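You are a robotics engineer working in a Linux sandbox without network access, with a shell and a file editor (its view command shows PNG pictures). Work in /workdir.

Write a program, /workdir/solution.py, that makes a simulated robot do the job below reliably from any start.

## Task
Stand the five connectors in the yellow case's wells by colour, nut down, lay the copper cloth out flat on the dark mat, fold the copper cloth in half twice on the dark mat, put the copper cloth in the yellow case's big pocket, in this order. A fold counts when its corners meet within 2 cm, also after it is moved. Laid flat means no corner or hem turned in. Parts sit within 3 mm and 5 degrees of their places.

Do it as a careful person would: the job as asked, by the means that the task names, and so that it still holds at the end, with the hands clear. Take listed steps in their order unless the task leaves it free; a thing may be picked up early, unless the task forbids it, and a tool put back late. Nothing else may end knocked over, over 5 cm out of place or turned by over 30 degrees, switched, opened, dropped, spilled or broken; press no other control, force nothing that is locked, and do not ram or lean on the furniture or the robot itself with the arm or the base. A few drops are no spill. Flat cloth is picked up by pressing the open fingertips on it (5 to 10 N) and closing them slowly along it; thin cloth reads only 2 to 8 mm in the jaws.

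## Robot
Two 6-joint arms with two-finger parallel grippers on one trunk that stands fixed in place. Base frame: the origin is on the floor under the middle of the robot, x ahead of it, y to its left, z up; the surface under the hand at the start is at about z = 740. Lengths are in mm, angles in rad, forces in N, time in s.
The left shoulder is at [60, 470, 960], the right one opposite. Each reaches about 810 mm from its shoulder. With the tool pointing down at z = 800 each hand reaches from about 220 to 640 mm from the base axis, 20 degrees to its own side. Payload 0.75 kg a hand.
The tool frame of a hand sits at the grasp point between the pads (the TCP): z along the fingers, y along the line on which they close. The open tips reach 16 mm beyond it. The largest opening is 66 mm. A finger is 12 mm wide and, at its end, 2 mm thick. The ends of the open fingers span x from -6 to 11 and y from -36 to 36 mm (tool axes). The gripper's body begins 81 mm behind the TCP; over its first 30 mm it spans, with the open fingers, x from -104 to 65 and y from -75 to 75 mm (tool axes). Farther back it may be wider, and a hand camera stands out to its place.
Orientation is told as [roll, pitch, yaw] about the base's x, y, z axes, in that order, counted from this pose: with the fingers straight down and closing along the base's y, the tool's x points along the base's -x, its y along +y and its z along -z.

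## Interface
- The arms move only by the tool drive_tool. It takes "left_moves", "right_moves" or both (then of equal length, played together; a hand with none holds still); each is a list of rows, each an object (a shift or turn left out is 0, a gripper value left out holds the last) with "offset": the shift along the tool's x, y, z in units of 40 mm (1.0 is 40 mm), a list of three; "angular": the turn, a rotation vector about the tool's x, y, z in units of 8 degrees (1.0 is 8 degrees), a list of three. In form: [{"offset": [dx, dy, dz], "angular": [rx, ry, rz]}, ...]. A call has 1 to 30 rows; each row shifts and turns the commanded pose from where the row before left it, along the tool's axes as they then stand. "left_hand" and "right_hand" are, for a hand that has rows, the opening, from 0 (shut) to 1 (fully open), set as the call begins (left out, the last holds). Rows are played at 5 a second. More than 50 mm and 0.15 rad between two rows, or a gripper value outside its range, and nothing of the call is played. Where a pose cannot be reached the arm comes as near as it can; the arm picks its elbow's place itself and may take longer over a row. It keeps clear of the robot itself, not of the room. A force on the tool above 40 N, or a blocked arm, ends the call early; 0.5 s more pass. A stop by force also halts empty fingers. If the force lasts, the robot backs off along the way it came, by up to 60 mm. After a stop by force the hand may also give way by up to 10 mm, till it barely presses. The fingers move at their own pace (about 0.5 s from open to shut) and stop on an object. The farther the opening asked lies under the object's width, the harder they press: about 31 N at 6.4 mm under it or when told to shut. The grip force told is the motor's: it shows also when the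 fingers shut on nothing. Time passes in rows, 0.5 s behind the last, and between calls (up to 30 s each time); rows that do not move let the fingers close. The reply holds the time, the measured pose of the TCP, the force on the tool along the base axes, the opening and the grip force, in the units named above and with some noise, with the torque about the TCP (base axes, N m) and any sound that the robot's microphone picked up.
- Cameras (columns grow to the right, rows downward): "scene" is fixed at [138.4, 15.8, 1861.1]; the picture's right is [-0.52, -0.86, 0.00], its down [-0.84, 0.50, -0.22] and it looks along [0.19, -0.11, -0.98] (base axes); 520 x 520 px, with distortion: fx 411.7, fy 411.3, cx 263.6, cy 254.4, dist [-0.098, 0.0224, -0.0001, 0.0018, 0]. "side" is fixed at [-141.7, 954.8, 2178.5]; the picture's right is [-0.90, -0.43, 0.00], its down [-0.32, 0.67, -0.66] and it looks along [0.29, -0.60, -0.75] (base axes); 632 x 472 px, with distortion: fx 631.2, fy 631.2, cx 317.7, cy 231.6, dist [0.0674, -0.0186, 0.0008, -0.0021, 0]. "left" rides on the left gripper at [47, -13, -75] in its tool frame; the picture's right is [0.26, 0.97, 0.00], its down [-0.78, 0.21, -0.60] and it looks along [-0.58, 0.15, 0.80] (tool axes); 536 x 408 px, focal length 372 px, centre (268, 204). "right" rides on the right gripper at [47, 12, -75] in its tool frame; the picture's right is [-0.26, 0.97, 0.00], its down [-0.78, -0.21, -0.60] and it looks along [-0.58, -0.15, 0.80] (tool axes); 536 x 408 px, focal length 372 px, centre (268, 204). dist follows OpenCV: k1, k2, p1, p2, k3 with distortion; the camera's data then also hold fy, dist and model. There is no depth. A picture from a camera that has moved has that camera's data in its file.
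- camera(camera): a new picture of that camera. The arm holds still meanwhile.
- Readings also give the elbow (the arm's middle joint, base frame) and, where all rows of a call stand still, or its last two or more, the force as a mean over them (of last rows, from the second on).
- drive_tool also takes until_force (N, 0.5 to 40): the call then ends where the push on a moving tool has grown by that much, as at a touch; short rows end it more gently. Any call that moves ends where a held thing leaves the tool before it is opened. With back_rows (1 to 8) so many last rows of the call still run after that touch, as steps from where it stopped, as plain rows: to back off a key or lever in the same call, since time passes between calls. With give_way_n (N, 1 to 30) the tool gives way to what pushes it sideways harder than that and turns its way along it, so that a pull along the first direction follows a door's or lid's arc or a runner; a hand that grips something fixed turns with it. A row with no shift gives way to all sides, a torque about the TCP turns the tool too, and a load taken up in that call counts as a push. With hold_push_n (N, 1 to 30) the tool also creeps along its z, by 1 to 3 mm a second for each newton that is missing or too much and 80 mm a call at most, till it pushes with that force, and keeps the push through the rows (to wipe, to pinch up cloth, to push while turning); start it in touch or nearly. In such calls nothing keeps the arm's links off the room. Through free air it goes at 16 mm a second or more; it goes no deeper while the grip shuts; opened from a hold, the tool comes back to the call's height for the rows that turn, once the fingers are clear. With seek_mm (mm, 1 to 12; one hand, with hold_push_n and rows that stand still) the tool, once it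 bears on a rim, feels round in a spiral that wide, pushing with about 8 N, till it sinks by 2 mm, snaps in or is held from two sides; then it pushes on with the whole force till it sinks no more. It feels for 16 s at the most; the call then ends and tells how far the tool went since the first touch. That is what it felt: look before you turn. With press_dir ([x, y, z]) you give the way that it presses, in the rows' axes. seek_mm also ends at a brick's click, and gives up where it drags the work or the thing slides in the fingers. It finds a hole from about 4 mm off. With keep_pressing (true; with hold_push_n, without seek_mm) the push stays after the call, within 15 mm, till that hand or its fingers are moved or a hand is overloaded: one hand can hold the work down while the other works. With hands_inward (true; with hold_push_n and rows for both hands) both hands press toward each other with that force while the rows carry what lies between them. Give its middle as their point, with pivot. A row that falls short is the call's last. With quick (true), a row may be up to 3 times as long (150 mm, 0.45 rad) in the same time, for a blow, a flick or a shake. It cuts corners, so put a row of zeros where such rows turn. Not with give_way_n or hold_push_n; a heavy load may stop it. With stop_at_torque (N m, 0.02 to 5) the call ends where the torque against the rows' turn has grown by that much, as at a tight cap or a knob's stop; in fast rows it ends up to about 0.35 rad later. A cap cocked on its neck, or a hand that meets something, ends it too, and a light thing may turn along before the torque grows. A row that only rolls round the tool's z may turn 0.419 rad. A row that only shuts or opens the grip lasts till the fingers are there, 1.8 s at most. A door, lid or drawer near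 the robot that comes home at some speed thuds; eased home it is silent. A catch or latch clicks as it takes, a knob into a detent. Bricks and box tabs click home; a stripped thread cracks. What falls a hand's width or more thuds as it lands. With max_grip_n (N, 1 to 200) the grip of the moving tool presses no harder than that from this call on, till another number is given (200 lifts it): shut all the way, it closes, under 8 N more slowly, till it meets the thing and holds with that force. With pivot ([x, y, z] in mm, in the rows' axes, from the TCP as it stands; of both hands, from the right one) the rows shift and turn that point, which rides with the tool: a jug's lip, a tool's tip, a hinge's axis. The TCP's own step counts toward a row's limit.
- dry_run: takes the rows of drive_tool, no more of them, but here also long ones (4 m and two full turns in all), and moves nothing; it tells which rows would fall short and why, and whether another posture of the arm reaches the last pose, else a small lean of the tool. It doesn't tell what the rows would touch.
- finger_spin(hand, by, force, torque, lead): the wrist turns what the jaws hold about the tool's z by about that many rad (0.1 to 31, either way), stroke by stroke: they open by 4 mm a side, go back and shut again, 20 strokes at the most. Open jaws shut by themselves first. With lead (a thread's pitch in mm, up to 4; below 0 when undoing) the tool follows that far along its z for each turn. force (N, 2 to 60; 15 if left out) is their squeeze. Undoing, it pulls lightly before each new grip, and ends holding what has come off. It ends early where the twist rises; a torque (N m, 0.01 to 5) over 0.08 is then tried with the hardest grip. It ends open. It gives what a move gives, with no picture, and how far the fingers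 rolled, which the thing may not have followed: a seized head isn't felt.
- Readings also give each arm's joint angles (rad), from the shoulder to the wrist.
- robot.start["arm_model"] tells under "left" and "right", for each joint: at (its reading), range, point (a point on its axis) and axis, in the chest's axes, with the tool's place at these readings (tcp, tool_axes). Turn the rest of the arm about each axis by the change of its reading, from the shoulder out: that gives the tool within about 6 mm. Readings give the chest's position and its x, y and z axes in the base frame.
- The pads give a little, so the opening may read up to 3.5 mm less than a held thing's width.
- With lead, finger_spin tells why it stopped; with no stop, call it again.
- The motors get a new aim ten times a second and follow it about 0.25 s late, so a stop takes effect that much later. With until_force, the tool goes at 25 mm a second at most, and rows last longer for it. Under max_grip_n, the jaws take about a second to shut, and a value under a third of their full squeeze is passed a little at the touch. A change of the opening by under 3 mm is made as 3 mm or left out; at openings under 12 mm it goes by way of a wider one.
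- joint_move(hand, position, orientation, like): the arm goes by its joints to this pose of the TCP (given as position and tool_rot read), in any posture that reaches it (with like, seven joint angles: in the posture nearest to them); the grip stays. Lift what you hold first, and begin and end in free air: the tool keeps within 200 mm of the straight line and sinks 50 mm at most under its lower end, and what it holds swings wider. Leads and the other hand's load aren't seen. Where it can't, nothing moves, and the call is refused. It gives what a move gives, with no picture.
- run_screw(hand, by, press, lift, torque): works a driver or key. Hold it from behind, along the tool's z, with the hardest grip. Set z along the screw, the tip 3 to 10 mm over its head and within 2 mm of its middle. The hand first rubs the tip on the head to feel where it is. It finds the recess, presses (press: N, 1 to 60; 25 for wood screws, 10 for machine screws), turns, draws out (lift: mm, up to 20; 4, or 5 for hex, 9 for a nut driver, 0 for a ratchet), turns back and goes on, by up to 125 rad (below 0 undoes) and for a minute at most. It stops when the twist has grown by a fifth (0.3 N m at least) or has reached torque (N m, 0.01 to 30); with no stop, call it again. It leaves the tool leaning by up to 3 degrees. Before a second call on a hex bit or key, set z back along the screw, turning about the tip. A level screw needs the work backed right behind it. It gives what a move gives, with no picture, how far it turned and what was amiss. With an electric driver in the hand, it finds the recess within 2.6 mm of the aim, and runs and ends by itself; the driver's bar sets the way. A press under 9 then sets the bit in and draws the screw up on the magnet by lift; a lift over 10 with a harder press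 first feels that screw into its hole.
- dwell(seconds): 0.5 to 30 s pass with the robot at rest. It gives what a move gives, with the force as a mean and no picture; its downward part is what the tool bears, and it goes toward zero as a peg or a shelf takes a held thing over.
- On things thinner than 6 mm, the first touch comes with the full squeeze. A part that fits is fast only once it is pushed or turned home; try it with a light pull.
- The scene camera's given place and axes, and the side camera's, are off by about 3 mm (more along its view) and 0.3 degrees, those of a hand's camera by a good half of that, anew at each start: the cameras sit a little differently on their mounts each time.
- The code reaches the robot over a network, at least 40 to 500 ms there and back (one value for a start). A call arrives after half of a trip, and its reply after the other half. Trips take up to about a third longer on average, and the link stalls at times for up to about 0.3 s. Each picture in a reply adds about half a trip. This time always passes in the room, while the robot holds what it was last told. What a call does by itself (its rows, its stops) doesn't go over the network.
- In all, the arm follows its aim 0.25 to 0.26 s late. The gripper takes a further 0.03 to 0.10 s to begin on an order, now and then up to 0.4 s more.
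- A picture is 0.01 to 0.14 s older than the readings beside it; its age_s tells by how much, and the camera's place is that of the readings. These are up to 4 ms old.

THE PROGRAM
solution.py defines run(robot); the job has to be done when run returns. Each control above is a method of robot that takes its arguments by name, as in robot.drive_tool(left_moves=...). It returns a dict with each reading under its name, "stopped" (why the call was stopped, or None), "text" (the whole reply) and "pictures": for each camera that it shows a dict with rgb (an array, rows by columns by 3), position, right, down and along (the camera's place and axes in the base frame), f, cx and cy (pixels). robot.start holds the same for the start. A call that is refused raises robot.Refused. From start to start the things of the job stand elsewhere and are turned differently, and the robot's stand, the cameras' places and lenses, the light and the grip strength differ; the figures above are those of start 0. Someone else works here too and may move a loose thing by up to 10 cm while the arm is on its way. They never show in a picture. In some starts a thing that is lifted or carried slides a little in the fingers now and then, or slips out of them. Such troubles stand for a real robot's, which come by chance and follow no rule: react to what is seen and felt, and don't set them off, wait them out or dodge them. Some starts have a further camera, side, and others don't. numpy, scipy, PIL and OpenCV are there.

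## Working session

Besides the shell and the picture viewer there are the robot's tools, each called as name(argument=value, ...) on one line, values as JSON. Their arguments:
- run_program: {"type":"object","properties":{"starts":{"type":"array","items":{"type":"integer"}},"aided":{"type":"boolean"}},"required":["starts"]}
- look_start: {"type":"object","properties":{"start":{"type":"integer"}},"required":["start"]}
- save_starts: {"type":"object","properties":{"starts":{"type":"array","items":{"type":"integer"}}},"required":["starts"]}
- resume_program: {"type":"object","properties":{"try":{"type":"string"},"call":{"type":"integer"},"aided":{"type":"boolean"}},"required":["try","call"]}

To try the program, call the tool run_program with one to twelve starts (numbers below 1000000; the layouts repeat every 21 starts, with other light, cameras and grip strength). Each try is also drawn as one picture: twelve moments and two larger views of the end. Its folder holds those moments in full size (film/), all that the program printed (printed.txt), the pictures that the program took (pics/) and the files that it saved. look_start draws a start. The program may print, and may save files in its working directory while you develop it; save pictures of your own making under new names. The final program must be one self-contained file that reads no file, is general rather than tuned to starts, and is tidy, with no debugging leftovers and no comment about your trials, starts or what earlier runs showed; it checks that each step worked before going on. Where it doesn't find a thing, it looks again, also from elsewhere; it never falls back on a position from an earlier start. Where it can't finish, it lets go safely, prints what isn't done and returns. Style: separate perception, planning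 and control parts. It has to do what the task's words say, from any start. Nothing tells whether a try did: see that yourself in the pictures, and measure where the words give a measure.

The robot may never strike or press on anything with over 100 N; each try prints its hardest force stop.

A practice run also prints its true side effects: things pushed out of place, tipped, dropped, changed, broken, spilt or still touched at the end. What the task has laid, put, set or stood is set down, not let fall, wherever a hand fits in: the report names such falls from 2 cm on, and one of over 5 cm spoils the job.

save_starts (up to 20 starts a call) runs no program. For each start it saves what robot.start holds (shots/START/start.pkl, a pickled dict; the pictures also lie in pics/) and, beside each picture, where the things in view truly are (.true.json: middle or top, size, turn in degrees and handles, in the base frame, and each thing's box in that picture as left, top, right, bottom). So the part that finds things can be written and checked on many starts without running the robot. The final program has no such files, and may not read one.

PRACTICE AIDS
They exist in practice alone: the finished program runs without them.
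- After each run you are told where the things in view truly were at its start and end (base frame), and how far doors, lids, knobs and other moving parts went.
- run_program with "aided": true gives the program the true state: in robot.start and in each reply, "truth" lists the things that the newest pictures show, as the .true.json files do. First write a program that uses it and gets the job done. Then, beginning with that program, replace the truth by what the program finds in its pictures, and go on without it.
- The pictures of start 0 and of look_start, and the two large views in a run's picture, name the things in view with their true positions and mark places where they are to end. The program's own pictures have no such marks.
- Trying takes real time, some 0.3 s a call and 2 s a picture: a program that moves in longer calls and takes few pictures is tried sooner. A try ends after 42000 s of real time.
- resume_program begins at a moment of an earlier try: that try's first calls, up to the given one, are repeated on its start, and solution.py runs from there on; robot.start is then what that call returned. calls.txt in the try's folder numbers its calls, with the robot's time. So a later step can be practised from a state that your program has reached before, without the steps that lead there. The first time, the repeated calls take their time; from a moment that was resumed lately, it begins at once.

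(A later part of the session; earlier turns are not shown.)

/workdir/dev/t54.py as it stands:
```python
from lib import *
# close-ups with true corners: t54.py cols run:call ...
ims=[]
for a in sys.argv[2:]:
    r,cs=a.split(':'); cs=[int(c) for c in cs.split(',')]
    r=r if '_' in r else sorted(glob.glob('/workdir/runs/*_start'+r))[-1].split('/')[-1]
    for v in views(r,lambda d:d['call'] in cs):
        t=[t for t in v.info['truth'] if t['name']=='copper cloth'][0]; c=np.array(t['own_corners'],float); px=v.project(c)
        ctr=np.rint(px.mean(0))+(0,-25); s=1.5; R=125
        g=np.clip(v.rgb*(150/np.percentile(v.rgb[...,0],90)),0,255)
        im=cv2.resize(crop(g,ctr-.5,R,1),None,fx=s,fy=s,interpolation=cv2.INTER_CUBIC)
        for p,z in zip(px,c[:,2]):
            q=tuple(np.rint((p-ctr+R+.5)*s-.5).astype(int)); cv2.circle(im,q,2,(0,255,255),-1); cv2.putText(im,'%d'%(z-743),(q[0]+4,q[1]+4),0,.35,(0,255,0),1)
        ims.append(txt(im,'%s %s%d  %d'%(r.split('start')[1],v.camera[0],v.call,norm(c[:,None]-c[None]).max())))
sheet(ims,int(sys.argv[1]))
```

```bash
cd /workdir/src; cat 35_cloth.py; cat 50_control.py
```

```text
# ======================================================================================
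# Perception: the cloth
# ======================================================================================

TABLE = Plan((150, -660), (740, 640), 1.5)
SEEN_WIDER = 5.0


class Tip:
    """A pointed place on the cloth's outline.

    flaw is how far it is from a square corner, rise how high it stands over the table.
    """

    def __init__(self, xy, outward, flaw=0.0, rise=0.0):
        self.xy, self.outward, self.flaw, self.rise = np.asarray(xy, float), unit(outward), flaw, rise

    def shifted(self, by):
        return Tip(self.xy + by, self.outward, self.flaw, self.rise)

    def inside(self, depth):
        return self.shifted(-depth * self.outward)

    def flat(self):
        """The tip as it would lie if it were not raised."""
        return Tip(self.xy + min(self.rise ** 2 / 40, self.rise) * self.outward, self.outward, self.flaw)


def copper_map(view, grid, z):
    """Where on a grid of points at that height the picture shows copper cloth."""
    pixels = view.project(at_height(grid, z))
    chroma = view.sample(view.chroma, pixels)
    redness = chroma[..., 0] - 0.45 * chroma[..., 1]
    seen = view.shows(pixels, none_of(DARK, RED, YELLOW))
    slate = ndimage.maximum_filter(view.labels == SLATE, 7)
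    mask = seen & (redness > np.where(view.pick(slate, pixels, False), 0.14, 0.17))
    return cv2.morphologyEx(mask.astype(np.uint8), cv2.MORPH_OPEN, np.ones((3, 3)))


class Shape:
    """The cloth's outline from above, as points STEP mm apart, anticlockwise."""

    STEP = 2.0

    def __init__(self, contour):
        if cv2.contourArea(contour.astype(np.float32), True) < 0:
            contour = contour[::-1]
        contour = ndimage.gaussian_filter1d(contour, 1.2, axis=0, mode="wrap")
        closed = np.vstack([contour, contour[:1]])
        run = np.r_[0, np.cumsum(norm(np.diff(closed, axis=0)))]
        stations = np.arange(0, run[-1], self.STEP)
        self.points = np.stack([np.interp(stations, run, closed[:, k]) for k in (0, 1)], 1)
        moments = cv2.moments(self.points.astype(np.float32))
        self.share = moments["m00"] / CLOTH_SIDE ** 2
        self.middle = np.array([moments["m10"], moments["m01"]]) / moments["m00"]

    @staticmethod
    def seen_in(view):
        """The largest patch of cloth on the table, or None."""
        contours, _ = cv2.findContours(copper_map(view, TABLE.xy, MAT_Z + 2), cv2.RETR_EXTERNAL, cv2.CHAIN_APPROX_NONE)
        largest = max(contours, key=cv2.contourArea, default=None)
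        if largest is None or cv2.contourArea(largest) * TABLE.cell ** 2 < 0.05 * CLOTH_SIDE ** 2:
            return None
        return Shape(TABLE.to_xy(largest[:, 0]))

    def stretch(self, index, first, last):
        """The points from first to last mm along the outline from a point."""
        steps = np.arange(round(first / self.STEP), round(last / self.STEP) + 1)
        return self.points[(index + steps) % len(self.points)]

    def tip_at(self, index, leg=40):
        legs = [self.stretch(index, -leg, -8)[::-1], self.stretch(index, 8, leg)]
        ways = [unit(part[-4:].mean(0) - part[:4].mean(0)) for part in legs]
        bends = [np.abs((part - part.mean(0)) @ left_of(along)).max() for part, along in zip(legs, ways)]
        angle = wrap(heading(ways[0]) - heading(ways[1]) - np.pi) + np.pi
        normals = left_of(np.array(ways))
        point = self.points[index]
        offsets = [(part.mean(0) - point) @ normal for part, normal in zip(legs, normals)]
        blunt = norm(np.linalg.lstsq(normals, offsets, rcond=0.1)[0])
        flaw = sum(bends) + max(0.0, blunt - 3) + 20 * abs(angle - np.pi / 2)
        outward = unit(point - self.stretch(index, -24, 24).mean(0))
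        return Tip(point + 2.5 * outward, outward, flaw)

    def tips(self):
        """All pointed places, the most like a corner first."""
        before, after = (np.roll(self.points, k, 0) for k in (8, -8))
        bulge = ((self.points - before) * -left_of(unit(after - before))).sum(1)
        peaks = (bulge == ndimage.maximum_filter1d(bulge, 15, mode="wrap")) & (bulge > 4)
        return sorted((self.tip_at(index) for index in np.flatnonzero(peaks)), key=lambda tip: tip.flaw)

    def farthest(self, direction):
        return self.tip_at(int((self.points @ direction).argmax()))

    def core(self):
        """The place that lies deepest inside it."""
        low, high = self.points.min(0), self.points.max(0)
        return min(Plan(low, high, 10.0).xy.reshape(-1, 2), key=self.beyond)

    def box(self):
        """The corners of the tightest rectangle round it, anticlockwise."""
        corners = cv2.boxPoints(cv2.minAreaRect(self.points.astype(np.float32))).astype(float)
        return corners[np.argsort(heading((corners - corners.mean(0)).T))]

    def corners(self):
        """The tips toward the rectangle's corners."""
        box = self.box()
        return [self.farthest(unit(box[k] - box[k - 1]) + unit(box[k] - box[k - 3])) for k in range(4)]

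    def frame(self):
        """Where the outer lines of its four sides meet, anticlockwise from the near right."""
        box = self.box()
        normals, offsets = [], []
        for a, b in zip(np.roll(box, 1, 0), box):
            along = unit(b - a)
            run, depth = (self.points - a) @ along, (self.points - a) @ left_of(along)
            near = (depth < 45) & (np.abs(run / norm(b - a) - 0.5) < 0.38)
            run, depth, line = run[near], depth[near], np.zeros(2)
            for slack in (20, 10, 5, 3, 3) * int(near.sum() > 10):
                miss = depth - np.polyval(line, run)
                line = np.polyfit(run, depth, 1, w=1 / np.hypot(1, np.maximum(miss, -0.3 * miss) * 2 / slack))
            normals.append(left_of(along) - line[0] * along)
            offsets.append(normals[-1] @ a + line[1])
        return np.array([np.linalg.solve([normals[k], normals[k - 3]], [offsets[k], offsets[k - 3]]) for k in range(4)])

    def beyond(self, xy):
        """How far a point lies outside the outline (below 0: inside)."""
        return -cv2.pointPolygonTest(self.points.astype(np.float32), (float(xy[0]), float(xy[1])), True)

    def dents(self, least):
        """Places where the outline falls short of its frame by more than that, the deepest first."""
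        corners = self.frame()
        border = np.vstack([np.linspace(a, b, 40, endpoint=False) for a, b in zip(corners, np.roll(corners, -1, 0))])
        depths = np.array([self.beyond(xy) for xy in border])
        dents = []
        for k in np.argsort(-depths):
            if depths[k] > least and all(norm(border[k] - dent.xy) > 65 for dent in dents):
                inner = self.points[norm(self.points - border[k]) < depths[k] + 2].mean(0)
                dents.append(Tip(inner, border[k] - inner, flaw=depths[k]))
        return dents


def side_middles(corners):
    """The middles of a frame's sides with their ways outward: right, far, left, near."""
    middles = (corners + np.roll(corners, -1, 0)) / 2
    return [Tip(middles[k], middles[k] - middles[k - 2]) for k in range(4)]


def side_lengths(corners):
    return norm(np.roll(corners, -1, 0) - corners)


def tip_near(view, tip, z, slack):
    """The tip as a hand's camera shows it from close by; None if it isn't within slack."""
    plan = Plan(tip.xy - 25 - slack, tip.xy + 25 + slack, 0.75)
    offsets = plan.xy[copper_map(view, plan.xy, z + tip.rise) > 0] - tip.xy
    along, across = offsets @ tip.outward, offsets @ left_of(tip.outward)
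    near = (np.abs(across) < max(16, 0.7 * slack)) & (along > -10 - slack)
    if near.sum() < 40:
        return None
    reach = along[near] - 0.15 * np.abs(across[near])
    offset = offsets[near][reach > reach.max() - 0.8].mean(0)
    return tip.shifted(offset) if norm(offset) < slack else None


def tip_in_space(inner, outer, tip, z, slack):
    """The tip with its rise, from a view from over the cloth and one from over the tip."""
    first, second = (tip_near(view, Tip(tip.xy, tip.outward, tip.flaw), z, slack) for view in (inner, outer))
    if first is None or second is None:
        return second
    slopes = [(seen.xy - view.eye[:2]) / (view.eye[2] - z) for seen, view in ((first, inner), (second, outer))]
    rise = np.clip((first.xy - second.xy) @ tip.outward / ((slopes[0] - slopes[1]) @ tip.outward), 0, 30)
    return Tip(second.xy - rise * slopes[1], tip.outward, tip.flaw, rise)


def hem_near(view, spot, z, slack=25):
    """The spot moved onto the hem as a hand's camera shows it; None if no hem is within slack."""
    runs, across = np.arange(-slack, slack, 0.5), np.arange(-22, 22.1, 2)
    grid = spot.xy + runs[None, :, None] * spot.outward + across[:, None, None] * left_of(spot.outward)
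    ends = [runs[line > 0].max() for line in copper_map(view, grid, z) if line.any()]
    if len(ends) < 8 or np.median(ends) > slack - 2:
        return None
    return spot.shifted(np.median(ends) * spot.outward)


def lies_at(view, hem, z):
    """Whether cloth lies on the mat just inside that place of a hem."""
    runs, across = np.arange(4, 14, 0.5), np.arange(-12, 12.1, 1)
    grid = hem.xy - runs[None, :, None] * hem.outward + across[:, None, None] * left_of(hem.outward)
    return copper_map(view, grid, z).mean() > 0.5


# ======================================================================================
# Control: the robot's calls, in true poses
# ======================================================================================

OUT_OF_REACH = "out of reach"


class Rig:
    """Moves the hands and takes pictures, with the arms' errors taken out."""

    MAX_ROWS = 30

    def __init__(self, robot):
        self.robot = robot
        self.readings = {key: value for key, value in robot.start.items() if key != "pictures"}
        chest = np.array(self.readings["chest position"])
        self.arms = {hand: Arm(self.readings["arm_model"][hand], chest) for hand in HANDS}
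        self.aims = {hand: self.read_frame(hand) for hand in HANDS}
        self.fixed_cameras = [camera for camera in ("scene", "side") if camera in robot.start.get("pictures", {})]
        self.tones = {}
        self.scene_twist = np.zeros(6)

    def call(self, control, **arguments):
        reply = getattr(self.robot, control)(**arguments)
        self.readings.update({key: value for key, value in reply.items() if key != "pictures"})
        return reply

    def joints(self, hand):
        return np.array(self.readings[hand + "_joint angles"])[Arm.JOINTS]

    def read_frame(self, hand):
        rotation = Rotation.from_euler("xyz", self.readings[hand + "_tool_rot"]).as_matrix()
        return frame(rotation @ FINGERS_DOWN, self.readings[hand + "_position"])

    def tool(self, hand):
        return self.arms[hand].correction(self.joints(hand)) @ self.read_frame(hand)

    def pose(self, hand):
        tool = self.tool(hand)
        return pose_of(tool, self.arms[hand].bearing(tool[:3, 3]) - self.joints(hand)[5] * self.arms[hand].roll_sign)

    def lag(self, hand):
        """The twist from where the hand was told to be to where it is."""
        return twist_of(np.linalg.inv(self.aims[hand]) @ self.read_frame(hand))

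    def gap(self, hand):
        return self.readings[hand + "_finger_gap"]

    def look(self, camera):
        view = View(self.call("camera", camera=camera)["pictures"][camera], self.tones.get(camera))
        if camera in HANDS:
            view.joints, view.tool, view.gap = self.joints(camera), self.tool(camera), self.gap(camera)
            view.frame = self.arms[camera].true_camera(view.joints, view.read_frame)
        elif camera == "scene":
            view.frame = view.read_frame @ twist(self.scene_twist)
        return view

    def rows(self, hand, poses, start, longest=1.0):
        """Rows that lead from the read frame start through the true poses."""
        arm, q, rows = self.arms[hand], self.joints(hand), []
        for p in poses:
            solved = arm.joints_for(p, 0.0)
            q = q if solved is None else solved
            goal = np.linalg.inv(arm.correction(q)) @ frame_of(p)
            step = np.linalg.inv(start) @ goal
            shift, rotvec = step[:3, 3], rotvec_of(step[:3, :3])
            shift = shift * min(1.0, longest * 49 / max(norm(shift), 1e-9))
            rotvec = rotvec * min(1.0, longest * 0.148 / max(norm(rotvec), 1e-9))
            rows.append(np.r_[rotvec, shift])
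            start = start @ twist(rows[-1])
        return rows

    @staticmethod
    def moves(rows):
        return {hand + "_moves": [{"offset": (s[3:] / 40).tolist(), "angular": (s[:3] / (8 * DEG)).tolist()}
                                  for s in steps] for hand, steps in rows.items()}

    def drive(self, rows, gaps=None, **options):
        """Plays rows (hand: list of twists in the tool's axes). Gives why it stopped, or None."""
        count = len(next(iter(rows.values())))
        for first in range(0, count, self.MAX_ROWS):
            part = {hand: steps[first:first + self.MAX_ROWS] for hand, steps in rows.items()}
            arguments = self.moves(part)
            if first == 0:
                arguments.update({hand + "_hand": float(gap / FULL_GAP) for hand, gap in (gaps or {}).items()})
            reply = self.call("drive_tool", **arguments, **options)
            stopped = reply["stopped"] or (OUT_OF_REACH if OUT_OF_REACH in reply["text"] else None)
            for hand, steps in part.items():
                for step in steps:
                    self.aims[hand] = self.aims[hand] @ twist(step)
                if stopped or norm(self.lag(hand)[3:]) > 45:
                    self.aims[hand] = self.read_frame(hand)
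                elif "hold_push_n" in options:
                    self.aims[hand] = self.aims[hand] @ frame(np.eye(3), self.lag(hand)[5] * UP)
            if stopped:
                return stopped
        return None

    def glide(self, paths, pace=35.0, gaps=None, rest=0, heed=0.2, **options):
        """Leads the hands through their poses (hand: list of poses), pace mm a row.

        heed: the share of the joints' present lag that the way makes up for.
        """
        paths = {hand: [self.pose(hand), *path] for hand, path in paths.items()}
        legs = {hand: list(zip(path, path[1:])) for hand, path in paths.items()}
        poses = {hand: [] for hand in paths}
        for leg in zip(*legs.values()):
            count = max(max(norm(b[:3] - a[:3]) / pace, norm(b[3:] - a[3:]) / min(0.125, pace / 150))
                        for a, b in leg)
            count = max(1, int(np.ceil(count - 0.2)))
            for hand, (a, b) in zip(paths, leg):
                poses[hand] += [a + (b - a) * (k + 1) / count for k in range(count)]
        for hand in paths:
            self.aims[hand] = self.aims[hand] @ twist(heed * self.lag(hand))
        rows = {hand: self.rows(hand, poses[hand], self.aims[hand]) + [np.zeros(6)] * rest
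                for hand in paths}
        return self.drive(rows, gaps, **options)

    def settle(self, goals, **options):
        """A short step to the goals (hand: pose) that makes up for the joints' present lag."""
        stopped = self.glide({hand: [goal] for hand, goal in goals.items()}, pace=5, heed=0.75, **options)
        if stopped and stopped != OUT_OF_REACH:
            raise Setback("the way is blocked")

    def descend(self, goals, heights, offset=raised, **options):
        """Comes down on the goals step by step. The joints keep turning one way, so their lag is steady."""
        for height in heights:
            self.settle({hand: offset(goal, height) for hand, goal in goals.items()}, **options)

    def slide(self, hand, start, finish, push):
        """Moves the pressing hand from one pose to the other, and makes up for what friction holds back."""
        for _ in range(3):
            frames = [frame_of(p) for p in np.linspace(start, finish, int(norm(finish[:2] - start[:2]) / 10) + 2)]
            self.drive({hand: steps_through(frames)}, hold_push_n=push)
            start = np.r_[self.pose(hand)[:2], finish[2:]]
            if norm(finish[:2] - start[:2]) < 3:
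                break

    def still(self, hands, count, gaps=None, **options):
        return self.drive({hand: [np.zeros(6)] * count for hand in hands}, gaps, **options)
```

```bash
cd /workdir/dev; python3 t54.py 4 85:184,186,209,211 86:198,200,223,225 87:253,255,279,281
```

```text
(no output)
```

View /workdir/pics/a.png

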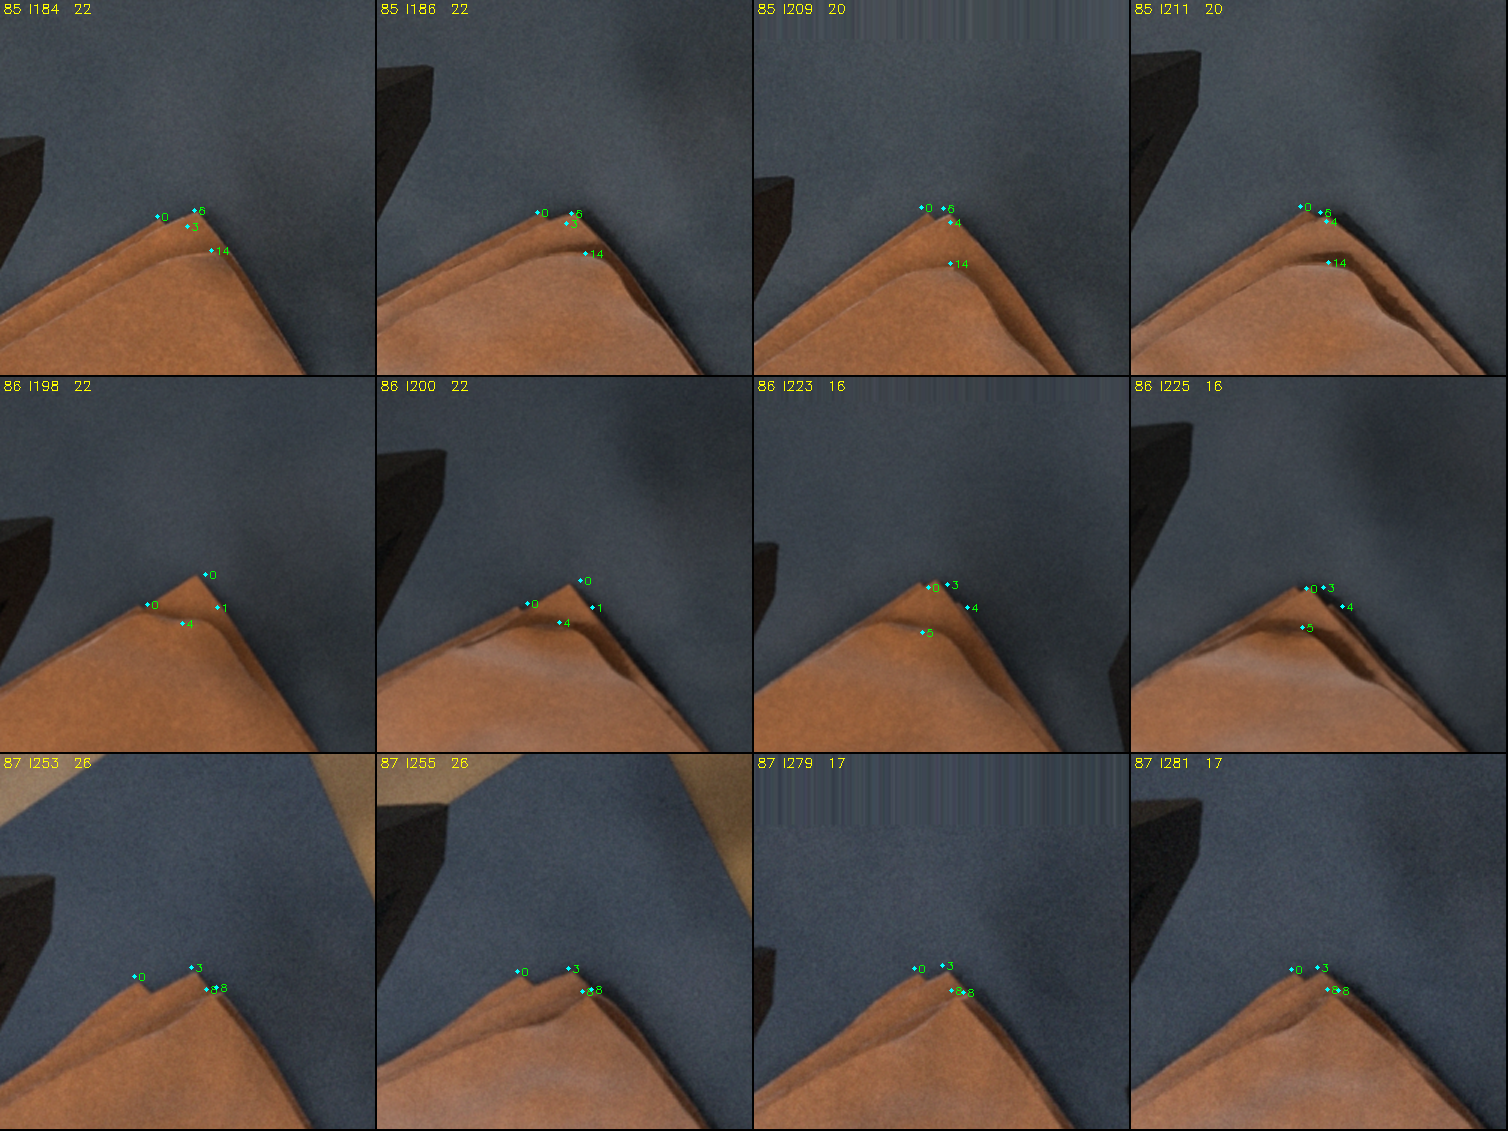

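```bash
cd /workdir/dev; cat t53.py; python3 t53.py 057,058,059,060 | cut -c1-200; cat t56.py; sed -n 1,200p ../src/40_planning.py
```

```text
import sys,glob,re,json,numpy as np
for run in sorted(sum([glob.glob(f'/workdir/runs/{b}_*') for b in sys.argv[1].split(',')],[])):
    L=[l for l in open(run+'/log.txt') if 'text:' not in l]
    for i,l in enumerate(L):
        if ' QUARTER ' in l:
            blk=[]
            for m in L[i+1:]:
                blk.append(m)
                if 'SHAPE' in m or 'SETBACK' in m: break
            if 'SETBACK' in blk[-1]: print(run[-11:],'setback',blk[-1].strip()); continue
            def C(m):
                r=re.findall(r'\[\[[-\d,\[\]]*\]\]',m); return np.array(json.loads(r[-1])) if r else None
            c0=C(blk[0]); 
            if c0 is None: continue
            left=np.argsort(-c0[:,1])[:2]; right=np.argsort(-c0[:,1])[2:]
            # lower layer of strip ends outside
            lo=lambda p:p[np.argmin(c0[p,2])]; up=lambda p:p[np.argmax(c0[p,2])]
            if lo(left)==up(left) or lo(right)==up(right): print(run[-11:],'ambiguous'); 
            o=[lo(left),up(left),up(right),lo(right)]
            def S(c):
                c=c[o]; return ' '.join('%4d%4d%3d |'%tuple(c[k]-c[3]) for k in range(3))
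            hem=[m for m in blk if 'touch' in m]
            pl=[re.findall(r'at\[(-?\d+),(-?\d+)\]',m)[0] for m in hem]
            gl=[m for m in blk if 'gaps' in m]
            tl=[re.findall(r"'\[(-?\d+),(-?\d+)",m)[0] for m in gl]
            mid=c0[:,1].mean()
            print(run[-11:],'call',l.split()[0],'F1: L',(c0[o[1]]-c0[o[0]]).tolist(),'R',(c0[o[2]]-c0[o[3]]).tolist(),'skew',int(c0[o[0],0]-c0[o[3],0]),'pinch-mid',[int(p[1])-int(mid) for p in tl[-2:]],'gap',[re.findall(r'gaps \[(.*?)\]',m)[0] for m in gl[-2:]])
            for m in blk:
                if any(k in m for k in ('hanging','low ','SHAPE')) and C(m) is not None:
                    c=C(m); D=np.linalg.norm(c[:,None]-c[None],axis=2).max()
                    print('      %-8s'%m.split()[1],S(c),'%3d'%D,c[o[3]].tolist(),re.findall(r"'(\[.*?\])'",m))
057_start48 call [270] F1: L [-3, -2, 21] R [5, -2, 2] skew 5 pinch-mid [-9, -3] gap ['2.1', '8.4']
      low       -23  72  0 |  -73  58 12 |  -80  31  9 |  94 [408, -14, 743] ['[347,-97,30]', '[496,-104,17]']
      SHAPE     -23  67  0 |  -74  46 15 |  -79  27  9 |  88 [408, -14, 743] []
057_start50 call [252] F1: L [-4, -5, 11] R [-2, 1, 15] skew 1 pinch-mid [-2, 0] gap ['0.0', '9.4']
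      low        -7  76  0 |  -67  51  7 |  -35  39  0 |  84 [385, -16, 743] ['[347,-98,33]', '[497,-98,18]']
      SHAPE      -7  76  0 |  -66  36 11 |  -41  30  0 |  76 [385, -16, 743] []
057_start51 call [230] F1: L [-3, 2, 1] R [9, 18, 14] skew -3 pinch-mid [-5, -4] gap ['0.0', '1.8']
      low       -17  99 -5 | -108  75 -5 | -104  61 -5 | 131 [444, -26, 748] ['[346,-97,29]', '[499,-99,16]']
      SHAPE     -18  87  0 | -107  59  1 | -106  50  0 | 122 [443, -26, 743] []
057_start52 call [185] F1: L [-1, -2, 13] R [1, 4, 1] skew 8 pinch-mid [-6, -3] gap ['2.0', '8.2']
      low       -57  78  0 |  -99  61  0 |  -88  30  0 | 116 [439, -30, 743] ['[345,-98,30]', '[491,-99,16]']
      SHAPE     -56  78  0 | -104  46  8 |  -85  28  7 | 114 [439, -30, 743] []
057_start53 setback [214] SETBACK stopped in row 19 (right hand): the held thing left the tool; the commanded pose is now the measured one
057_start55 call [171] F1: L [-4, 2, 8] R [-3, 4, 5] skew 3 pinch-mid [-2, -6] gap ['2.0', '7.9']
      low        11  88  0 |  -98  70  8 |  -78  71  0 | 120 [423, -30, 743] ['[345,-95,31]', '[489,-100,18]']
      SHAPE      20  90  0 | -100  50  6 |  -82  53  0 | 126 [423, -30, 743] []
057_start56 call [215] F1: L [3, -3, 13] R [-2, 5, 6] skew 4 pinch-mid [-10, 1] gap ['1.6', '2.6']
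      low       -38  57 -3 |  -72  63 12 |  -89  42 -3 |  98 [405, -20, 746] ['[329,-99,30]', '[471,-98,15]']
      SHAPE     -38  57  0 |  -74  47 15 |  -93  41  0 | 101 [405, -20, 743] []
057_start57 call [229] F1: L [-3, -2, 2] R [-1, -3, 12] skew -4 pinch-mid [0, 0] gap ['0.0', '8.5']
      low       -14  83  0 |  -71  67  0 |  -68  41  0 |  97 [398, -27, 743] ['[346,-95,30]', '[485,-99,15]']
      SHAPE     -16  91  0 |  -80  57  0 |  -69  50  0 |  98 [402, -35, 743] []
057_start58 call [210] F1: L [-3, -8, 12] R [-5, -2, 10] skew 0 pinch-mid [-8, 2] gap ['1.5', '8.9']
      low        21  45  1 |  -15  24 17 |  -32  21  0 |  58 [385, 12, 743] ['[378,-94,27]', '[522,-98,14]']
      SHAPE      26  49  3 |  -16  14 15 |  -35  10  0 |  72 [388, 12, 743] []
057_start59 call [182] F1: L [-4, 1, 4] R [3, 7, 6] skew -5 pinch-mid [-7, -4] gap ['3.1', '8.6']
      low       -91  48  0 | -180  56  5 | -140  37  2 | 188 [482, -13, 743] ['[328,-98,31]', '[466,-98,17]']
      SHAPE     -91  47  0 | -181  35  5 | -144  18  2 | 184 [482, -13, 743] []
058_start60 setback [243] SETBACK the fingers get no hold on the cloth
058_start60 setback [284] SETBACK the fingers get no hold on the cloth
058_start60 setback [363] SETBACK the way is blocked
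058_start62 setback [202] SETBACK the fingers get no hold on the cloth
058_start62 ambiguous
058_start62 call [205] F1: L [-3, 3, 4] R [0, 0, 0] skew 0 pinch-mid [-2, -1] gap ['2.0', '2.7']
      low         7  15  2 |   13  23  6 |    0   0  0 |  27 [319, 22, 743] ['[345,-99,40]', '[493,-101,12]']
      SHAPE       7  14  2 |   12  20  7 |    0   0  0 |  24 [321, 5, 743] []
058_start63 setback [355] SETBACK the cloth has left the fingers
058_start64 setback [316] SETBACK the fingers get no hold on the cloth
058_start64 call [319] F1: L [0, -11, 12] R [-3, 0, 1] skew -10 pinch-mid [-4, 6] gap ['2.1', '6.3']
      low        -4   3  1 |   11   8 13 |  -15 -17  3 |  37 [335, 33, 743] ['[348,-100,36]', '[500,-99,11]']
      SHAPE      -4   2  1 |   11   7 13 |  -14 -14  3 |  34 [336, 18, 743] []
058_start65 call [205] F1: L [-3, -1, 1] R [3, 3, 14] skew 1 pinch-mid [-6, 0] gap ['3.5', '8.8']
      low        16 -11 16 |   21   7 25 |    1 -11 -1 |  37 [317, 34, 744] ['[344,-97,34]', '[493,-97,14]']
      SHAPE      17 -12 16 |   21   6 25 |    0 -12 -1 |  37 [317, 15, 744] []
058_start67 call [199] F1: L [-8, 1, 6] R [1, 5, 12] skew 11 pinch-mid [-10, -8] gap ['2.0', '8.1']
      low        11 315  8 |   -7 304  7 |   -4  23 11 | 315 [323, -176, 743] ['[329,-18,21]']
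      low        -6   0 10 |   -2   5 10 |   -3  -5 -2 |  15 [385, 44, 745] ['[392,-95,32]', '[537,-100,10]']
      SHAPE      -5   0  9 |   -1   5  9 |   -2  -2 -2 |  13 [384, 23, 745] []
058_start68 ambiguous
058_start68 call [154] F1: L [0, 0, 0] R [0, 0, 0] skew 4 pinch-mid [-12, -4] gap ['2.2', '2.2']
      low         0 318 -1 |    0 318 -1 |    0   0  0 | 318 [328, -177, 744] ['[332,-20,20]']
      low         3  11  5 |    3  11  5 |    0   0  0 |  15 [335, 37, 744] ['[344,-95,30]', '[486,-99,13]']
      SHAPE       3   9  5 |    3   9  5 |    0   0  0 |  16 [334, 17, 744] []
058_start69 setback [246] SETBACK the fingers get no hold on the cloth
058_start69 setback [286] SETBACK the fingers get no hold on the cloth
058_start69 call [289] F1: L [-1, -5, 9] R [5, 4, 11] skew -1 pinch-mid [-7, 3] gap ['3.1', '8.2']
      low        -2  -2  0 |   -2   4 14 |  -10 -20  0 |  28 [330, 42, 743] ['[340,-98,34]', '[481,-94,14]']
      SHAPE      -2  -2  1 |   -1   3 14 |  -11 -19  0 |  27 [338, 29, 743] []
058_start70 setback [224] SETBACK the fingers get no hold on the cloth
058_start70 setback [266] SETBACK the fingers get no hold on the cloth
058_start70 setback [306] SETBACK the fingers get no hold on the cloth
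058_start70 setback [345] SETBACK the fingers get no hold on the cloth
058_start70 setback [386] SETBACK the fingers get no hold on the cloth
059_start72 ambiguous
059_start72 call [140] F1: L [-7, -8, 6] R [0, 0, 0] skew 5 pinch-mid [-6, -3] gap ['2.6', '6.7']
      hanging    15  -1 -4 |   14  23  5 |    0   0  0 |  41 [305, 95, 760] ['[318,87,161]', '[472,82,150]']
      low        15   9 -4 |   18   9  5 |    0   0  0 |  30 [320, 34, 749] ['[341,-98,32]', '[491,-102,10]']
      SHAPE      17   9 -5 |   20   9  4 |    0   0  0 |  29 [321, 19, 750] []
059_start73 call [207] F1: L [-3, -3, 8] R [0, -4, 10] skew 0 pinch-mid [-3, 3] gap ['1.9', '8.4']
      hanging    13  -6  2 |   10  13  4 |   16 -21 -8 |  36 [303, 81, 761] ['[320,87,159]', '[468,85,150]']
      low        10   9 -6 |   16   8  2 |   -1 -10 -7 |  26 [323, 30, 750] ['[342,-98,34]', '[487,-100,11]']
      SHAPE      11   9 -6 |   16   9  2 |    1  -5 -7 |  22 [325, 14, 750] []
059_start74 call [212] F1: L [9, 2, 1] R [4, -2, 15] skew -2 pinch-mid [-3, 3] gap ['2.3', '7.6']
      hanging    -5  11 11 |    1  16  4 |    4 -25 10 |  41 [318, 86, 754] ['[318,87,159]', '[468,86,151]']
      low        -6  -3  8 |   -1   1 10 |   -7 -13  0 |  18 [334, 38, 743] ['[342,-98,33]', '[491,-98,12]']
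      SHAPE      -4  -3  9 |    1   0 10 |   -7 -14  0 |  18 [334, 21, 743] []
059_start76 ambiguous
059_start76 call [196] F1: L [0, 0, 0] R [0, 0, 0] skew 28 pinch-mid [-6, -9] gap ['3.2', '8.2']
      hanging    21  -9 -8 |   21  -9 -8 |    0   0  0 |  25 [315, 102, 757] ['[322,90,158]', '[478,83,150]']
      low        16   9 -8 |   16   9 -8 |    0   0  0 |  20 [314, 33, 754] ['[335,-99,30]', '[488,-100,9]']
      SHAPE      16   7 -9 |   16   7 -9 |    0   0  0 |  19 [320, 23, 754] []
059_start77 call [136] F1: L [-3, -6, 8] R [-4, -6, 5] skew -5 pinch-mid [-8, -2] gap ['2.2', '4.4']
      hanging    -3  20 -3 |    4  37  3 |   -5  -3 -1 |  41 [309, 82, 757] ['[316,87,161]', '[454,83,151]']
      low        -9   5  0 |    3   7 14 |   -3  -6  0 |  20 [314, 38, 743] ['[323,-100,33]', '[460,-97,14]']
      SHAPE      -9   5 -1 |    3   5 13 |   -2  -3 -1 |  18 [317, 20, 744] []
059_start77 call [385] F1: L [-2, -1, 10] R [5, 12, 12] skew -4 pinch-mid [-10, -4] gap ['2.2', '2.2']
      hanging     8  13  0 |    8  23  3 |   17 -16 10 |  40 [302, 84, 751] ['[317,85,160]', '[452,86,150]']
      low         9   9  5 |   13   8 14 |   22 -11 -3 |  27 [300, 38, 746] ['[323,-99,32]', '[455,-97,12]']
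      SHAPE      10   9  6 |   13   7 15 |   22 -11 -2 |  26 [300, 18, 745] []
059_start79 ambiguous
059_start79 call [149] F1: L [0, 0, 0] R [-6, -4, 1] skew 3 pinch-mid [-3, 0] gap ['2.5', '6.1']
      hanging     9   6 -4 |    9   6 -4 |    0 -10 -2 |  39 [317, 83, 757] ['[317,86,161]', '[457,84,150]']
      low         4   8  1 |    4   8  1 |   -6 -13 -3 |  26 [357, 37, 746] ['[372,-96,33]', '[506,-97,11]']
      SHAPE       3   8  1 |    3   8  1 |   -5  -8 -2 |  26 [363, 18, 745] []
059_start80 call [137] F1: L [-4, -4, 7] R [-1, -3, 1] skew -2 pinch-mid [-6, 2] gap ['1.9', '4.3']
      hanging    12  -3 -1 |   21  43 -6 |   10  -7-11 |  51 [309, 91, 756] ['[318,87,163]', '[447,89,149]']
      low         5   7  1 |   16  23  9 |    7   8 -1 |  29 [303, 32, 744] ['[325,-99,36]', '[450,-96,12]']
      SHAPE       5   6  1 |   17  22  8 |    6   9 -1 |  28 [303, 13, 745] []
059_start81 setback [215] SETBACK stopped in row 4 (left hand): the held thing left the tool; the commanded pose is now the measured one
059_start82 call [262] F1: L [1, -5, 13] R [-4, 1, 2] skew -2 pinch-mid [-5, 1] gap ['2.2', '2.2']
      hanging    -3  29 -3 |    0  47  3 |    5   6 -4 |  47 [321, 69, 759] ['[319,87,161]', '[478,87,151]']
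      low         4   5 15 |   14   5 23 |    9  -8  0 |  27 [323, 35, 743] ['[335,-100,33]', '[492,-101,9]']
      SHAPE       4   5 14 |   13   5 23 |    9  -5  0 |  26 [329, 22, 743] []
059_start83 ambiguous
059_start83 call [139] F1: L [0, 0, 0] R [-3, -6, 4] skew 2 pinch-mid [-4, -2] gap ['3.2', '7.2']
      hanging     9  -6 -6 |    9  -6 -6 |   -6 -20  4 |  26 [320, 93, 757] ['[318,87,160]', '[469,83,151]']
      low         1  17 -5 |    1  17 -5 |   -6  -7 -9 |  25 [328, 27, 752] ['[340,-99,32]', '[486,-99,13]']
      SHAPE       0  17 -5 |    0  17 -5 |   -8  -5-10 |  23 [329, 8, 753] []
060_start84 call [150] F1: L [2, 11, 1] R [-8, -6, 3] skew -6 pinch-mid [-3, 1] gap ['3.3', '8.1']
      hanging    35   2  6 |   30   4 -6 |   -8 -34  4 |  56 [303, 139, 760] ['[320,133,162]', '[469,130,151]']
      low        30  13  5 |   28  11  5 |   -5  -6  0 |  40 [305, 77, 743] ['[325,-53,32]', '[473,-58,10]']
      SHAPE      26   9  6 |   24   8  6 |   -5  -6  0 |  34 [307, 64, 743] []
060_start85 call [135] F1: L [5, -8, 13] R [-2, -8, 6] skew -7 pinch-mid [-4, 6] gap ['3.6', '7.5']
      hanging     7   0 -9 |   12  32  3 |    0 -15 -1 |  48 [306, 132, 765] ['[320,132,163]', '[467,130,149]']
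      low        -7   9  1 |    4   9 13 |   -7  -7 -1 |  23 [315, 76, 744] ['[326,-56,33]', '[473,-53,12]']
      SHAPE      -4   5  3 |    7   4 11 |   -7  -7 -3 |  22 [323, 68, 746] []
060_start86 ambiguous
060_start86 call [149] F1: L [0, 0, 0] R [-3, 1, 2] skew 1 pinch-mid [-10, -10] gap ['3.1', '2.2']
      hanging    -4  16 16 |   -4  16 16 |  -15 -37 11 |  54 [321, 141, 758] ['[320,133,162]', '[476,131,152]']
      low        -1  -9  4 |   -1  -9  4 |  -11 -19  0 |  24 [322, 84, 743] ['[323,-56,32]', '[482,-57,13]']
      SHAPE      -2 -12  3 |   -2 -12  3 |  -12 -19 -1 |  22 [327, 76, 744] []
060_start87 ambiguous
060_start87 call [202] F1: L [-3, 2, 2] R [0, 0, 0] skew 3 pinch-mid [0, 4] gap ['3.6', '2.8']
      hanging     4  23-11 |    0  29 -5 |    0   0  0 |  29 [302, 119, 771] ['[319,132,161]', '[468,131,151]']
      low        14  26  7 |   13  24  8 |    0   0  0 |  30 [325, 65, 743] ['[353,-52,29]', '[497,-53,9]']
      SHAPE      14  21  8 |   13  18  8 |    0   0  0 |  26 [332, 50, 743] []
060_start89 ambiguous
060_start89 call [209] F1: L [0, 0, 0] R [-5, -4, 3] skew -1 pinch-mid [-9, 1] gap ['2.2', '6.8']
      hanging    14  23 -8 |   14  23 -8 |    2   0 -6 |  34 [308, 112, 757] ['[319,129,158]', '[462,129,150]']
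      low        11  10 -1 |   11  10 -1 |    2  -2 -2 |  16 [307, 85, 745] ['[324,-51,30]', '[462,-47,15]']
      SHAPE      11  10 -1 |   11  10 -1 |    2  -1 -2 |  16 [311, 62, 745] []
060_start90 call [158] F1: L [-2, -6, 6] R [-3, -4, 3] skew -3 pinch-mid [-6, -2] gap ['4.6', '2.4']
      hanging    -4  22  2 |   -3  47 17 |   -7 -12  9 |  59 [314, 119, 756] ['[319,132,160]', '[476,127,153]']
      low        -1   7  4 |    2   2 14 |  -10 -11  0 |  22 [321, 84, 743] ['[325,-52,30]', '[478,-58,12]']
      SHAPE      -3   6  4 |    1   2 12 |  -11 -11  0 |  21 [321, 68, 743] []
060_start92 call [135] F1: L [-2, -5, 13] R [-7, -5, 1] skew -6 pinch-mid [-2, 1] gap ['2.2', '7.2']
      hanging     2   1  1 |   10  22  5 |    0 -17  1 |  40 [308, 142, 751] ['[319,132,161]', '[473,129,149]']
      low         5   0  2 |   13   0 16 |    4  -9 -2 |  22 [306, 90, 745] ['[325,-53,32]', '[474,-56,7]']
      SHAPE       5   0  1 |   13   0 14 |    3  -9 -3 |  21 [307, 74, 746] []
060_start93 call [133] F1: L [-3, -6, 9] R [-5, -4, 1] skew 1 pinch-mid [-8, -1] gap ['2.9', '7.7']
      hanging    36  -1 -6 |   31  13  6 |   -4  -6  9 |  43 [298, 137, 759] ['[319,132,161]', '[472,130,149]']
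      low        29   7  2 |   25   3 13 |   -5 -10 -1 |  38 [302, 84, 744] ['[325,-53,32]', '[472,-56,8]']
      SHAPE      27   7  3 |   24   3 12 |   -5  -8 -1 |  35 [308, 66, 744] []
060_start94 call [149] F1: L [-3, -2, 5] R [-7, 3, 1] skew -6 pinch-mid [-4, 4] gap ['3.1', '7.8']
      hanging    21  18 -6 |   18  41  7 |   -6   4  6 |  45 [308, 122, 760] ['[318,131,162]', '[468,129,149]']
      low        11   6  7 |   12   2 13 |   -5 -16  0 |  28 [304, 83, 743] ['[326,-53,31]', '[469,-55,9]']
      SHAPE      11   4  7 |   12   0 13 |   -5 -13  0 |  25 [312, 72, 743] []
060_start95 call [153] F1: L [-12, -12, 8] R [-3, -11, 2] skew 10 pinch-mid [-7, -4] gap ['2.3', '6.7']
      low         5 316  0 |  -17 265  7 |   -3  -6  3 | 322 [328, -168, 743] ['[340,-18,19]']
      hanging    29   0 -7 |   14  24 29 |   32 -50-21 |  91 [297, 127, 765] ['[318,131,161]', '[470,128,150]']
      low        13   5 -1 |    5 -26  7 |   26 -37 -2 |  45 [309, 89, 745] ['[325,-53,31]', '[472,-54,8]']
      SHAPE      14   4  3 |    4 -29 17 |   27 -36  2 |  45 [312, 68, 744] []
import sys,glob,re,json,numpy as np
R=[]
for run in sorted(sum([glob.glob(f'/workdir/runs/{b}_*') for b in sys.argv[1].split(',')],[])):
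    L=[l for l in open(run+'/log.txt') if 'text:' not in l]; steps=''
    tag=open(run+'/printed.txt').read()[:8]
    for i,l in enumerate(L):
        for k,s in (('OPEN_OUT','O'),('LAY_AGAIN','A'),('SMOOTH','B'),('FETCH','G')):
            if ' %s '%k in l: steps+=s
        if ' SHAPE ' in l: last=l
        if ' HALVE ' in l:
            c=np.array(json.loads(re.findall(r'\[\[[-\d,\[\]]*\]\]',last)[-1])); m=c.mean(0)
            o=[np.argmax((c[:,:2]-m[:2])@d) for d in ((-1,1),(-1,-1),(1,1),(1,-1))]
            print(run[-11:],tag,'%-8s'%steps,'NL NR FL FR',c[o,2]-743,'diag',np.round([np.linalg.norm(c[o[0],:2]-c[o[3],:2]),np.linalg.norm(c[o[1],:2]-c[o[2],:2])])); R.append(c[o,2]-743); steps=''
print(np.mean(R,0),np.std(R,0))


# ======================================================================================
# Planning
# ======================================================================================

def finger_room(p, gap, posts):
    """The least distance from the fingers, which widen upward, to posts [x, y, top, radius]."""
    x, y, z = moved(np.linalg.inv(frame_of(p)), posts[:, :3]).T
    rise = np.maximum(TIP - z, 0)
    beside = np.maximum(np.abs(x) - 10 - 0.3 * rise, 0)
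    behind = np.maximum(np.abs(y) - gap / 2 - 3 - 0.22 * rise, np.maximum(gap / 2 - np.abs(y), -5))
    room = np.where(beside > 0, np.hypot(beside, np.maximum(behind, 0)), behind) - posts[:, 3]
    return np.min(room[z < TIP + 3], initial=100.0)


def roomiest(arm, poses, gap, posts, dislike):
    """Of the poses that the arm has, also higher up, the one that leaves the fingers most room; or None."""
    for p in sorted(poses, key=lambda p: dislike(p) - min(finger_room(p, gap, posts), 16)):
        if arm.takes(p) and arm.joints_for(raised(p, 90)) is not None:
            return p
    return None


def standing_grip(arm, connector, foot, gap, posts):
    """The pose that takes a standing connector from above. Near the robot's plate it leans inward."""
    bearing, z = arm.bearing(foot), foot[2] + connector.grip_height
    poses = []
    for yaw in bearing + np.arange(-100, 101, 5) * DEG:
        lean = min(0.0, most_lean_ahead(at_height(foot, z - TIP), yaw) - 0.03) / max(np.cos(yaw), 0.1)
        poses += [pose(foot, z, yaw, lean * way(yaw))] * int(lean > -0.35)
    return roomiest(arm, poses, gap, posts, lambda p: 2 * abs(p[3] - bearing) + 20 * norm(p[4:]))


def lying_grip(arm, connector, where, gap, posts, leans):
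    """The pose that takes a lying connector across its body, leaning toward its nut by one of the leans."""
    middle, nutward = connector.middle(where), unit(-where[:2, 2])
    bearing = arm.bearing(middle)
    poses = []
    for way_round, lean, roll, aside in itertools.product((1, -1), leans, (0, -0.2, 0.2), range(-6, 7, 2)):
        if way_round * lean > -0.5:
            yaw = bearing + wrap(heading(way_round * nutward) - bearing)
            z = middle[2] - connector.radius + 2.5 + FINGER_HALF * abs(np.sin(lean)) + gap / 2 * abs(roll)
            poses.append(by_tips(pose(middle[:2] + aside * left_of(nutward), z, yaw, lean * nutward + roll * left_of(nutward))))

    def dislike(p):
        off = moved(np.linalg.inv(frame_of(p)), middle)
        return abs(p[3] - bearing) + 0.3 * abs(off[1]) + 20 * abs(p[4:] @ left_of(nutward)) + 3 * abs(p[4:] @ nutward)

    return roomiest(arm, poses, gap, posts, dislike)


def holding_poses(arm, held, where, height=0.0):
    """Poses that bring a held thing into that frame, turned any way about the vertical through it at that height."""
    pivot = frame(np.eye(3), moved(where, height * UP))
    return [pose_of(pivot @ twist(np.r_[yaw * UP, 0, 0, 0]) @ np.linalg.inv(pivot) @ where @ np.linalg.inv(held),
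                    arm.bearing(pivot[:2, 3])) for yaw in np.arange(0, 360, 5) * DEG]


def low_path(start, end, posts):
    """A way for a connector's foot, round the posts if that lets it stay lower. Gives its turning point and height."""
    def height(via):
        points = np.vstack([np.linspace(start, via, 30), np.linspace(via, end, 30)])
        near = norm(posts[:, None, :2] - points).min(1) < posts[:, 3] + 28
        return max(CASE_RIM_Z, posts[near, 2].max(initial=0.0)) + 18

    vias = [(start + end) / 2] + [end + (-50, dy) for dy in (0, -30, 30)] + [end + (55, dy) for dy in (0, -60, 60)]
    via = min(vias, key=lambda via: height(via) + 0.03 * (norm(via - start) + norm(end - via)))
    return via, height(via)


def pinch_pose(arm, tip, z, depth, tilt=0.0, liked_lean=0.0):
    """Fingers that close on the tip's outward line, depth mm inside it, the outer one lower by tilt.

    Both fingertips have to bear, so the hand may only lean across that line, on which it then
    sets their lower edges. Where that is not enough to reach, the line is turned.
    """
    xy = tip.xy - depth * tip.outward
    bearing = arm.bearing(xy)
    swing = wrap(heading(tip.outward) + np.pi / 2 - bearing, np.pi)
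    for share in np.arange(1, -0.01, -0.05):
        yaw = bearing + share * swing
        closing = left_of(way(yaw)) * np.sign(left_of(way(yaw)) @ tip.outward)
        for lean in sorted(np.arange(-0.36, 0.76, 0.03), key=lambda lean: abs(lean - liked_lean)):
            edge = FINGER_HALF * np.clip(lean / 0.1, -1, 1)
            p = by_tips(pose(xy + edge * way(yaw), z + edge * np.sin(lean), yaw, lean * way(yaw) - tilt * closing))
            if arm.takes(p) and arm.joints_for(raised(p, 55)) is not None:
                return p
    return None


def ridge_pose(arm, spot, z, liked_lean):
    """Fingers that close across the spot's outward line, and so raise a ridge along it."""
    return pinch_pose(arm, Tip(spot.xy, left_of(spot.outward)), z, 0.0, liked_lean=liked_lean)


def pinch_cost(arm, tip):
    """How awkward the tip is for this arm, in rad of leaning and turning."""
    p = pinch_pose(arm, tip, MAT_Z, 11)
    if p is None:
        return np.inf
    return norm(p[4:]) + 2 * abs(way(p[3]) @ tip.outward)


def share_out(arms, tips):
    """Gives two tips to the hands. Returns how awkward that is, and which hand takes which."""
    spots = dict(zip(HANDS, sorted(tips, key=lambda tip: -tip.xy[1])))
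    across = unit(spots["left"].xy - spots["right"].xy)[1]
    return sum(pinch_cost(arms[hand], spots[hand]) for hand in HANDS) + 1 - across, spots


def turns_over(spots, shape):
    """Whether cloth that is lifted by these tips and drawn toward the robot lands on its other face."""
    return left_of(spots["left"].xy - spots["right"].xy) @ (shape.middle - spots["right"].xy) > 0


def best_edge(arms, pairs, shape):
    """Of pairs of neighbouring corners, the one to lay the cloth by. Turning it over undoes curls."""
    def cost(pair):
        awkward, spots = share_out(arms, pair)
        return 10 * awkward + pair[0].flaw + pair[1].flaw - 10 * turns_over(spots, shape)

    return share_out(arms, min(pairs, key=cost))[1]


def best_tip(arm, shape):
    """The tip of a heap that looks most like a free corner; None if the arm reaches none."""
    costs = {tip: tip.flaw + 8 * pinch_cost(arm, tip) + 0.1 * tip.xy.sum() for tip in shape.tips()[:6]}
    return min((tip for tip in costs if np.isfinite(costs[tip])), key=costs.get, default=None)


MOST_DENT, MOST_CURL = 13.0, 19.0


def cloth_place(mat):
    """Where the middle of the flat cloth should be: on the mat, and in good reach of both hands."""
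    return np.array([np.clip(432, mat[0] - 32, mat[0] + 25), mat[1] + 19])


def strip_place(mat):
    """Where the middle of the first fold should be: on the mat, and with room for both hands side by side."""
    return np.array([469.0, np.clip(-20, mat[1] - 34, mat[1] + 34)])


def is_square(shape):
    """Whether all of the cloth lies open, but for its corners."""
    return shape.share > 0.94 and side_lengths(shape.frame()).min() > CLOTH_SIDE - 16


def lies_ready(shape, mat):
    """Whether the open cloth lies on the mat, straight and in reach."""
    corners = shape.frame()
    askew = heading(corners[1] + corners[2] - corners[0] - corners[3])
    return (np.abs(unplaced(mat, corners)).max() < MAT_HALF + 2 and abs(askew) < 10 * DEG
            and norm(shape.middle - cloth_place(mat)) < 35 and corners[:, 0].min() > 250)


def measures(shape, length, width, slack):
    """Whether the cloth fills a rectangle with these sides along x and y. Layers that miss each other lengthen them."""
    corners = shape.frame()
    filled = shape.share * CLOTH_SIDE ** 2 / cv2.contourArea(corners.astype(np.float32))
    excess = side_lengths(corners) - SEEN_WIDER - [length, width] * 2
    return filled > 0.88 and excess.min() > -32 and excess.max() < slack


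def pocket_entry(case):
    """The middle of the pocket's wall on the mat's side, pointing into the pocket."""
    inward = way(case[2] - np.pi / 2)
    return Tip(placed(case, POCKET_MIDDLE) - CASE_HALF[1] * inward, inward)


def packet_place(case):
    """Where the near end of the second fold should lie: in reach, and nearly in line with the pocket."""
    entry, y = pocket_entry(case).xy, -70.0
    return np.array([np.clip(entry[0] - CLOTH_SIDE / 4 - 0.35 * (y - entry[1]), 325, 390), y])


def beyond_pocket(shape, case):
    """How far the cloth reaches beyond the pocket's floor."""
    return (np.abs(unplaced(case, shape.points) - POCKET_MIDDLE) - POCKET_HALF).max()
```

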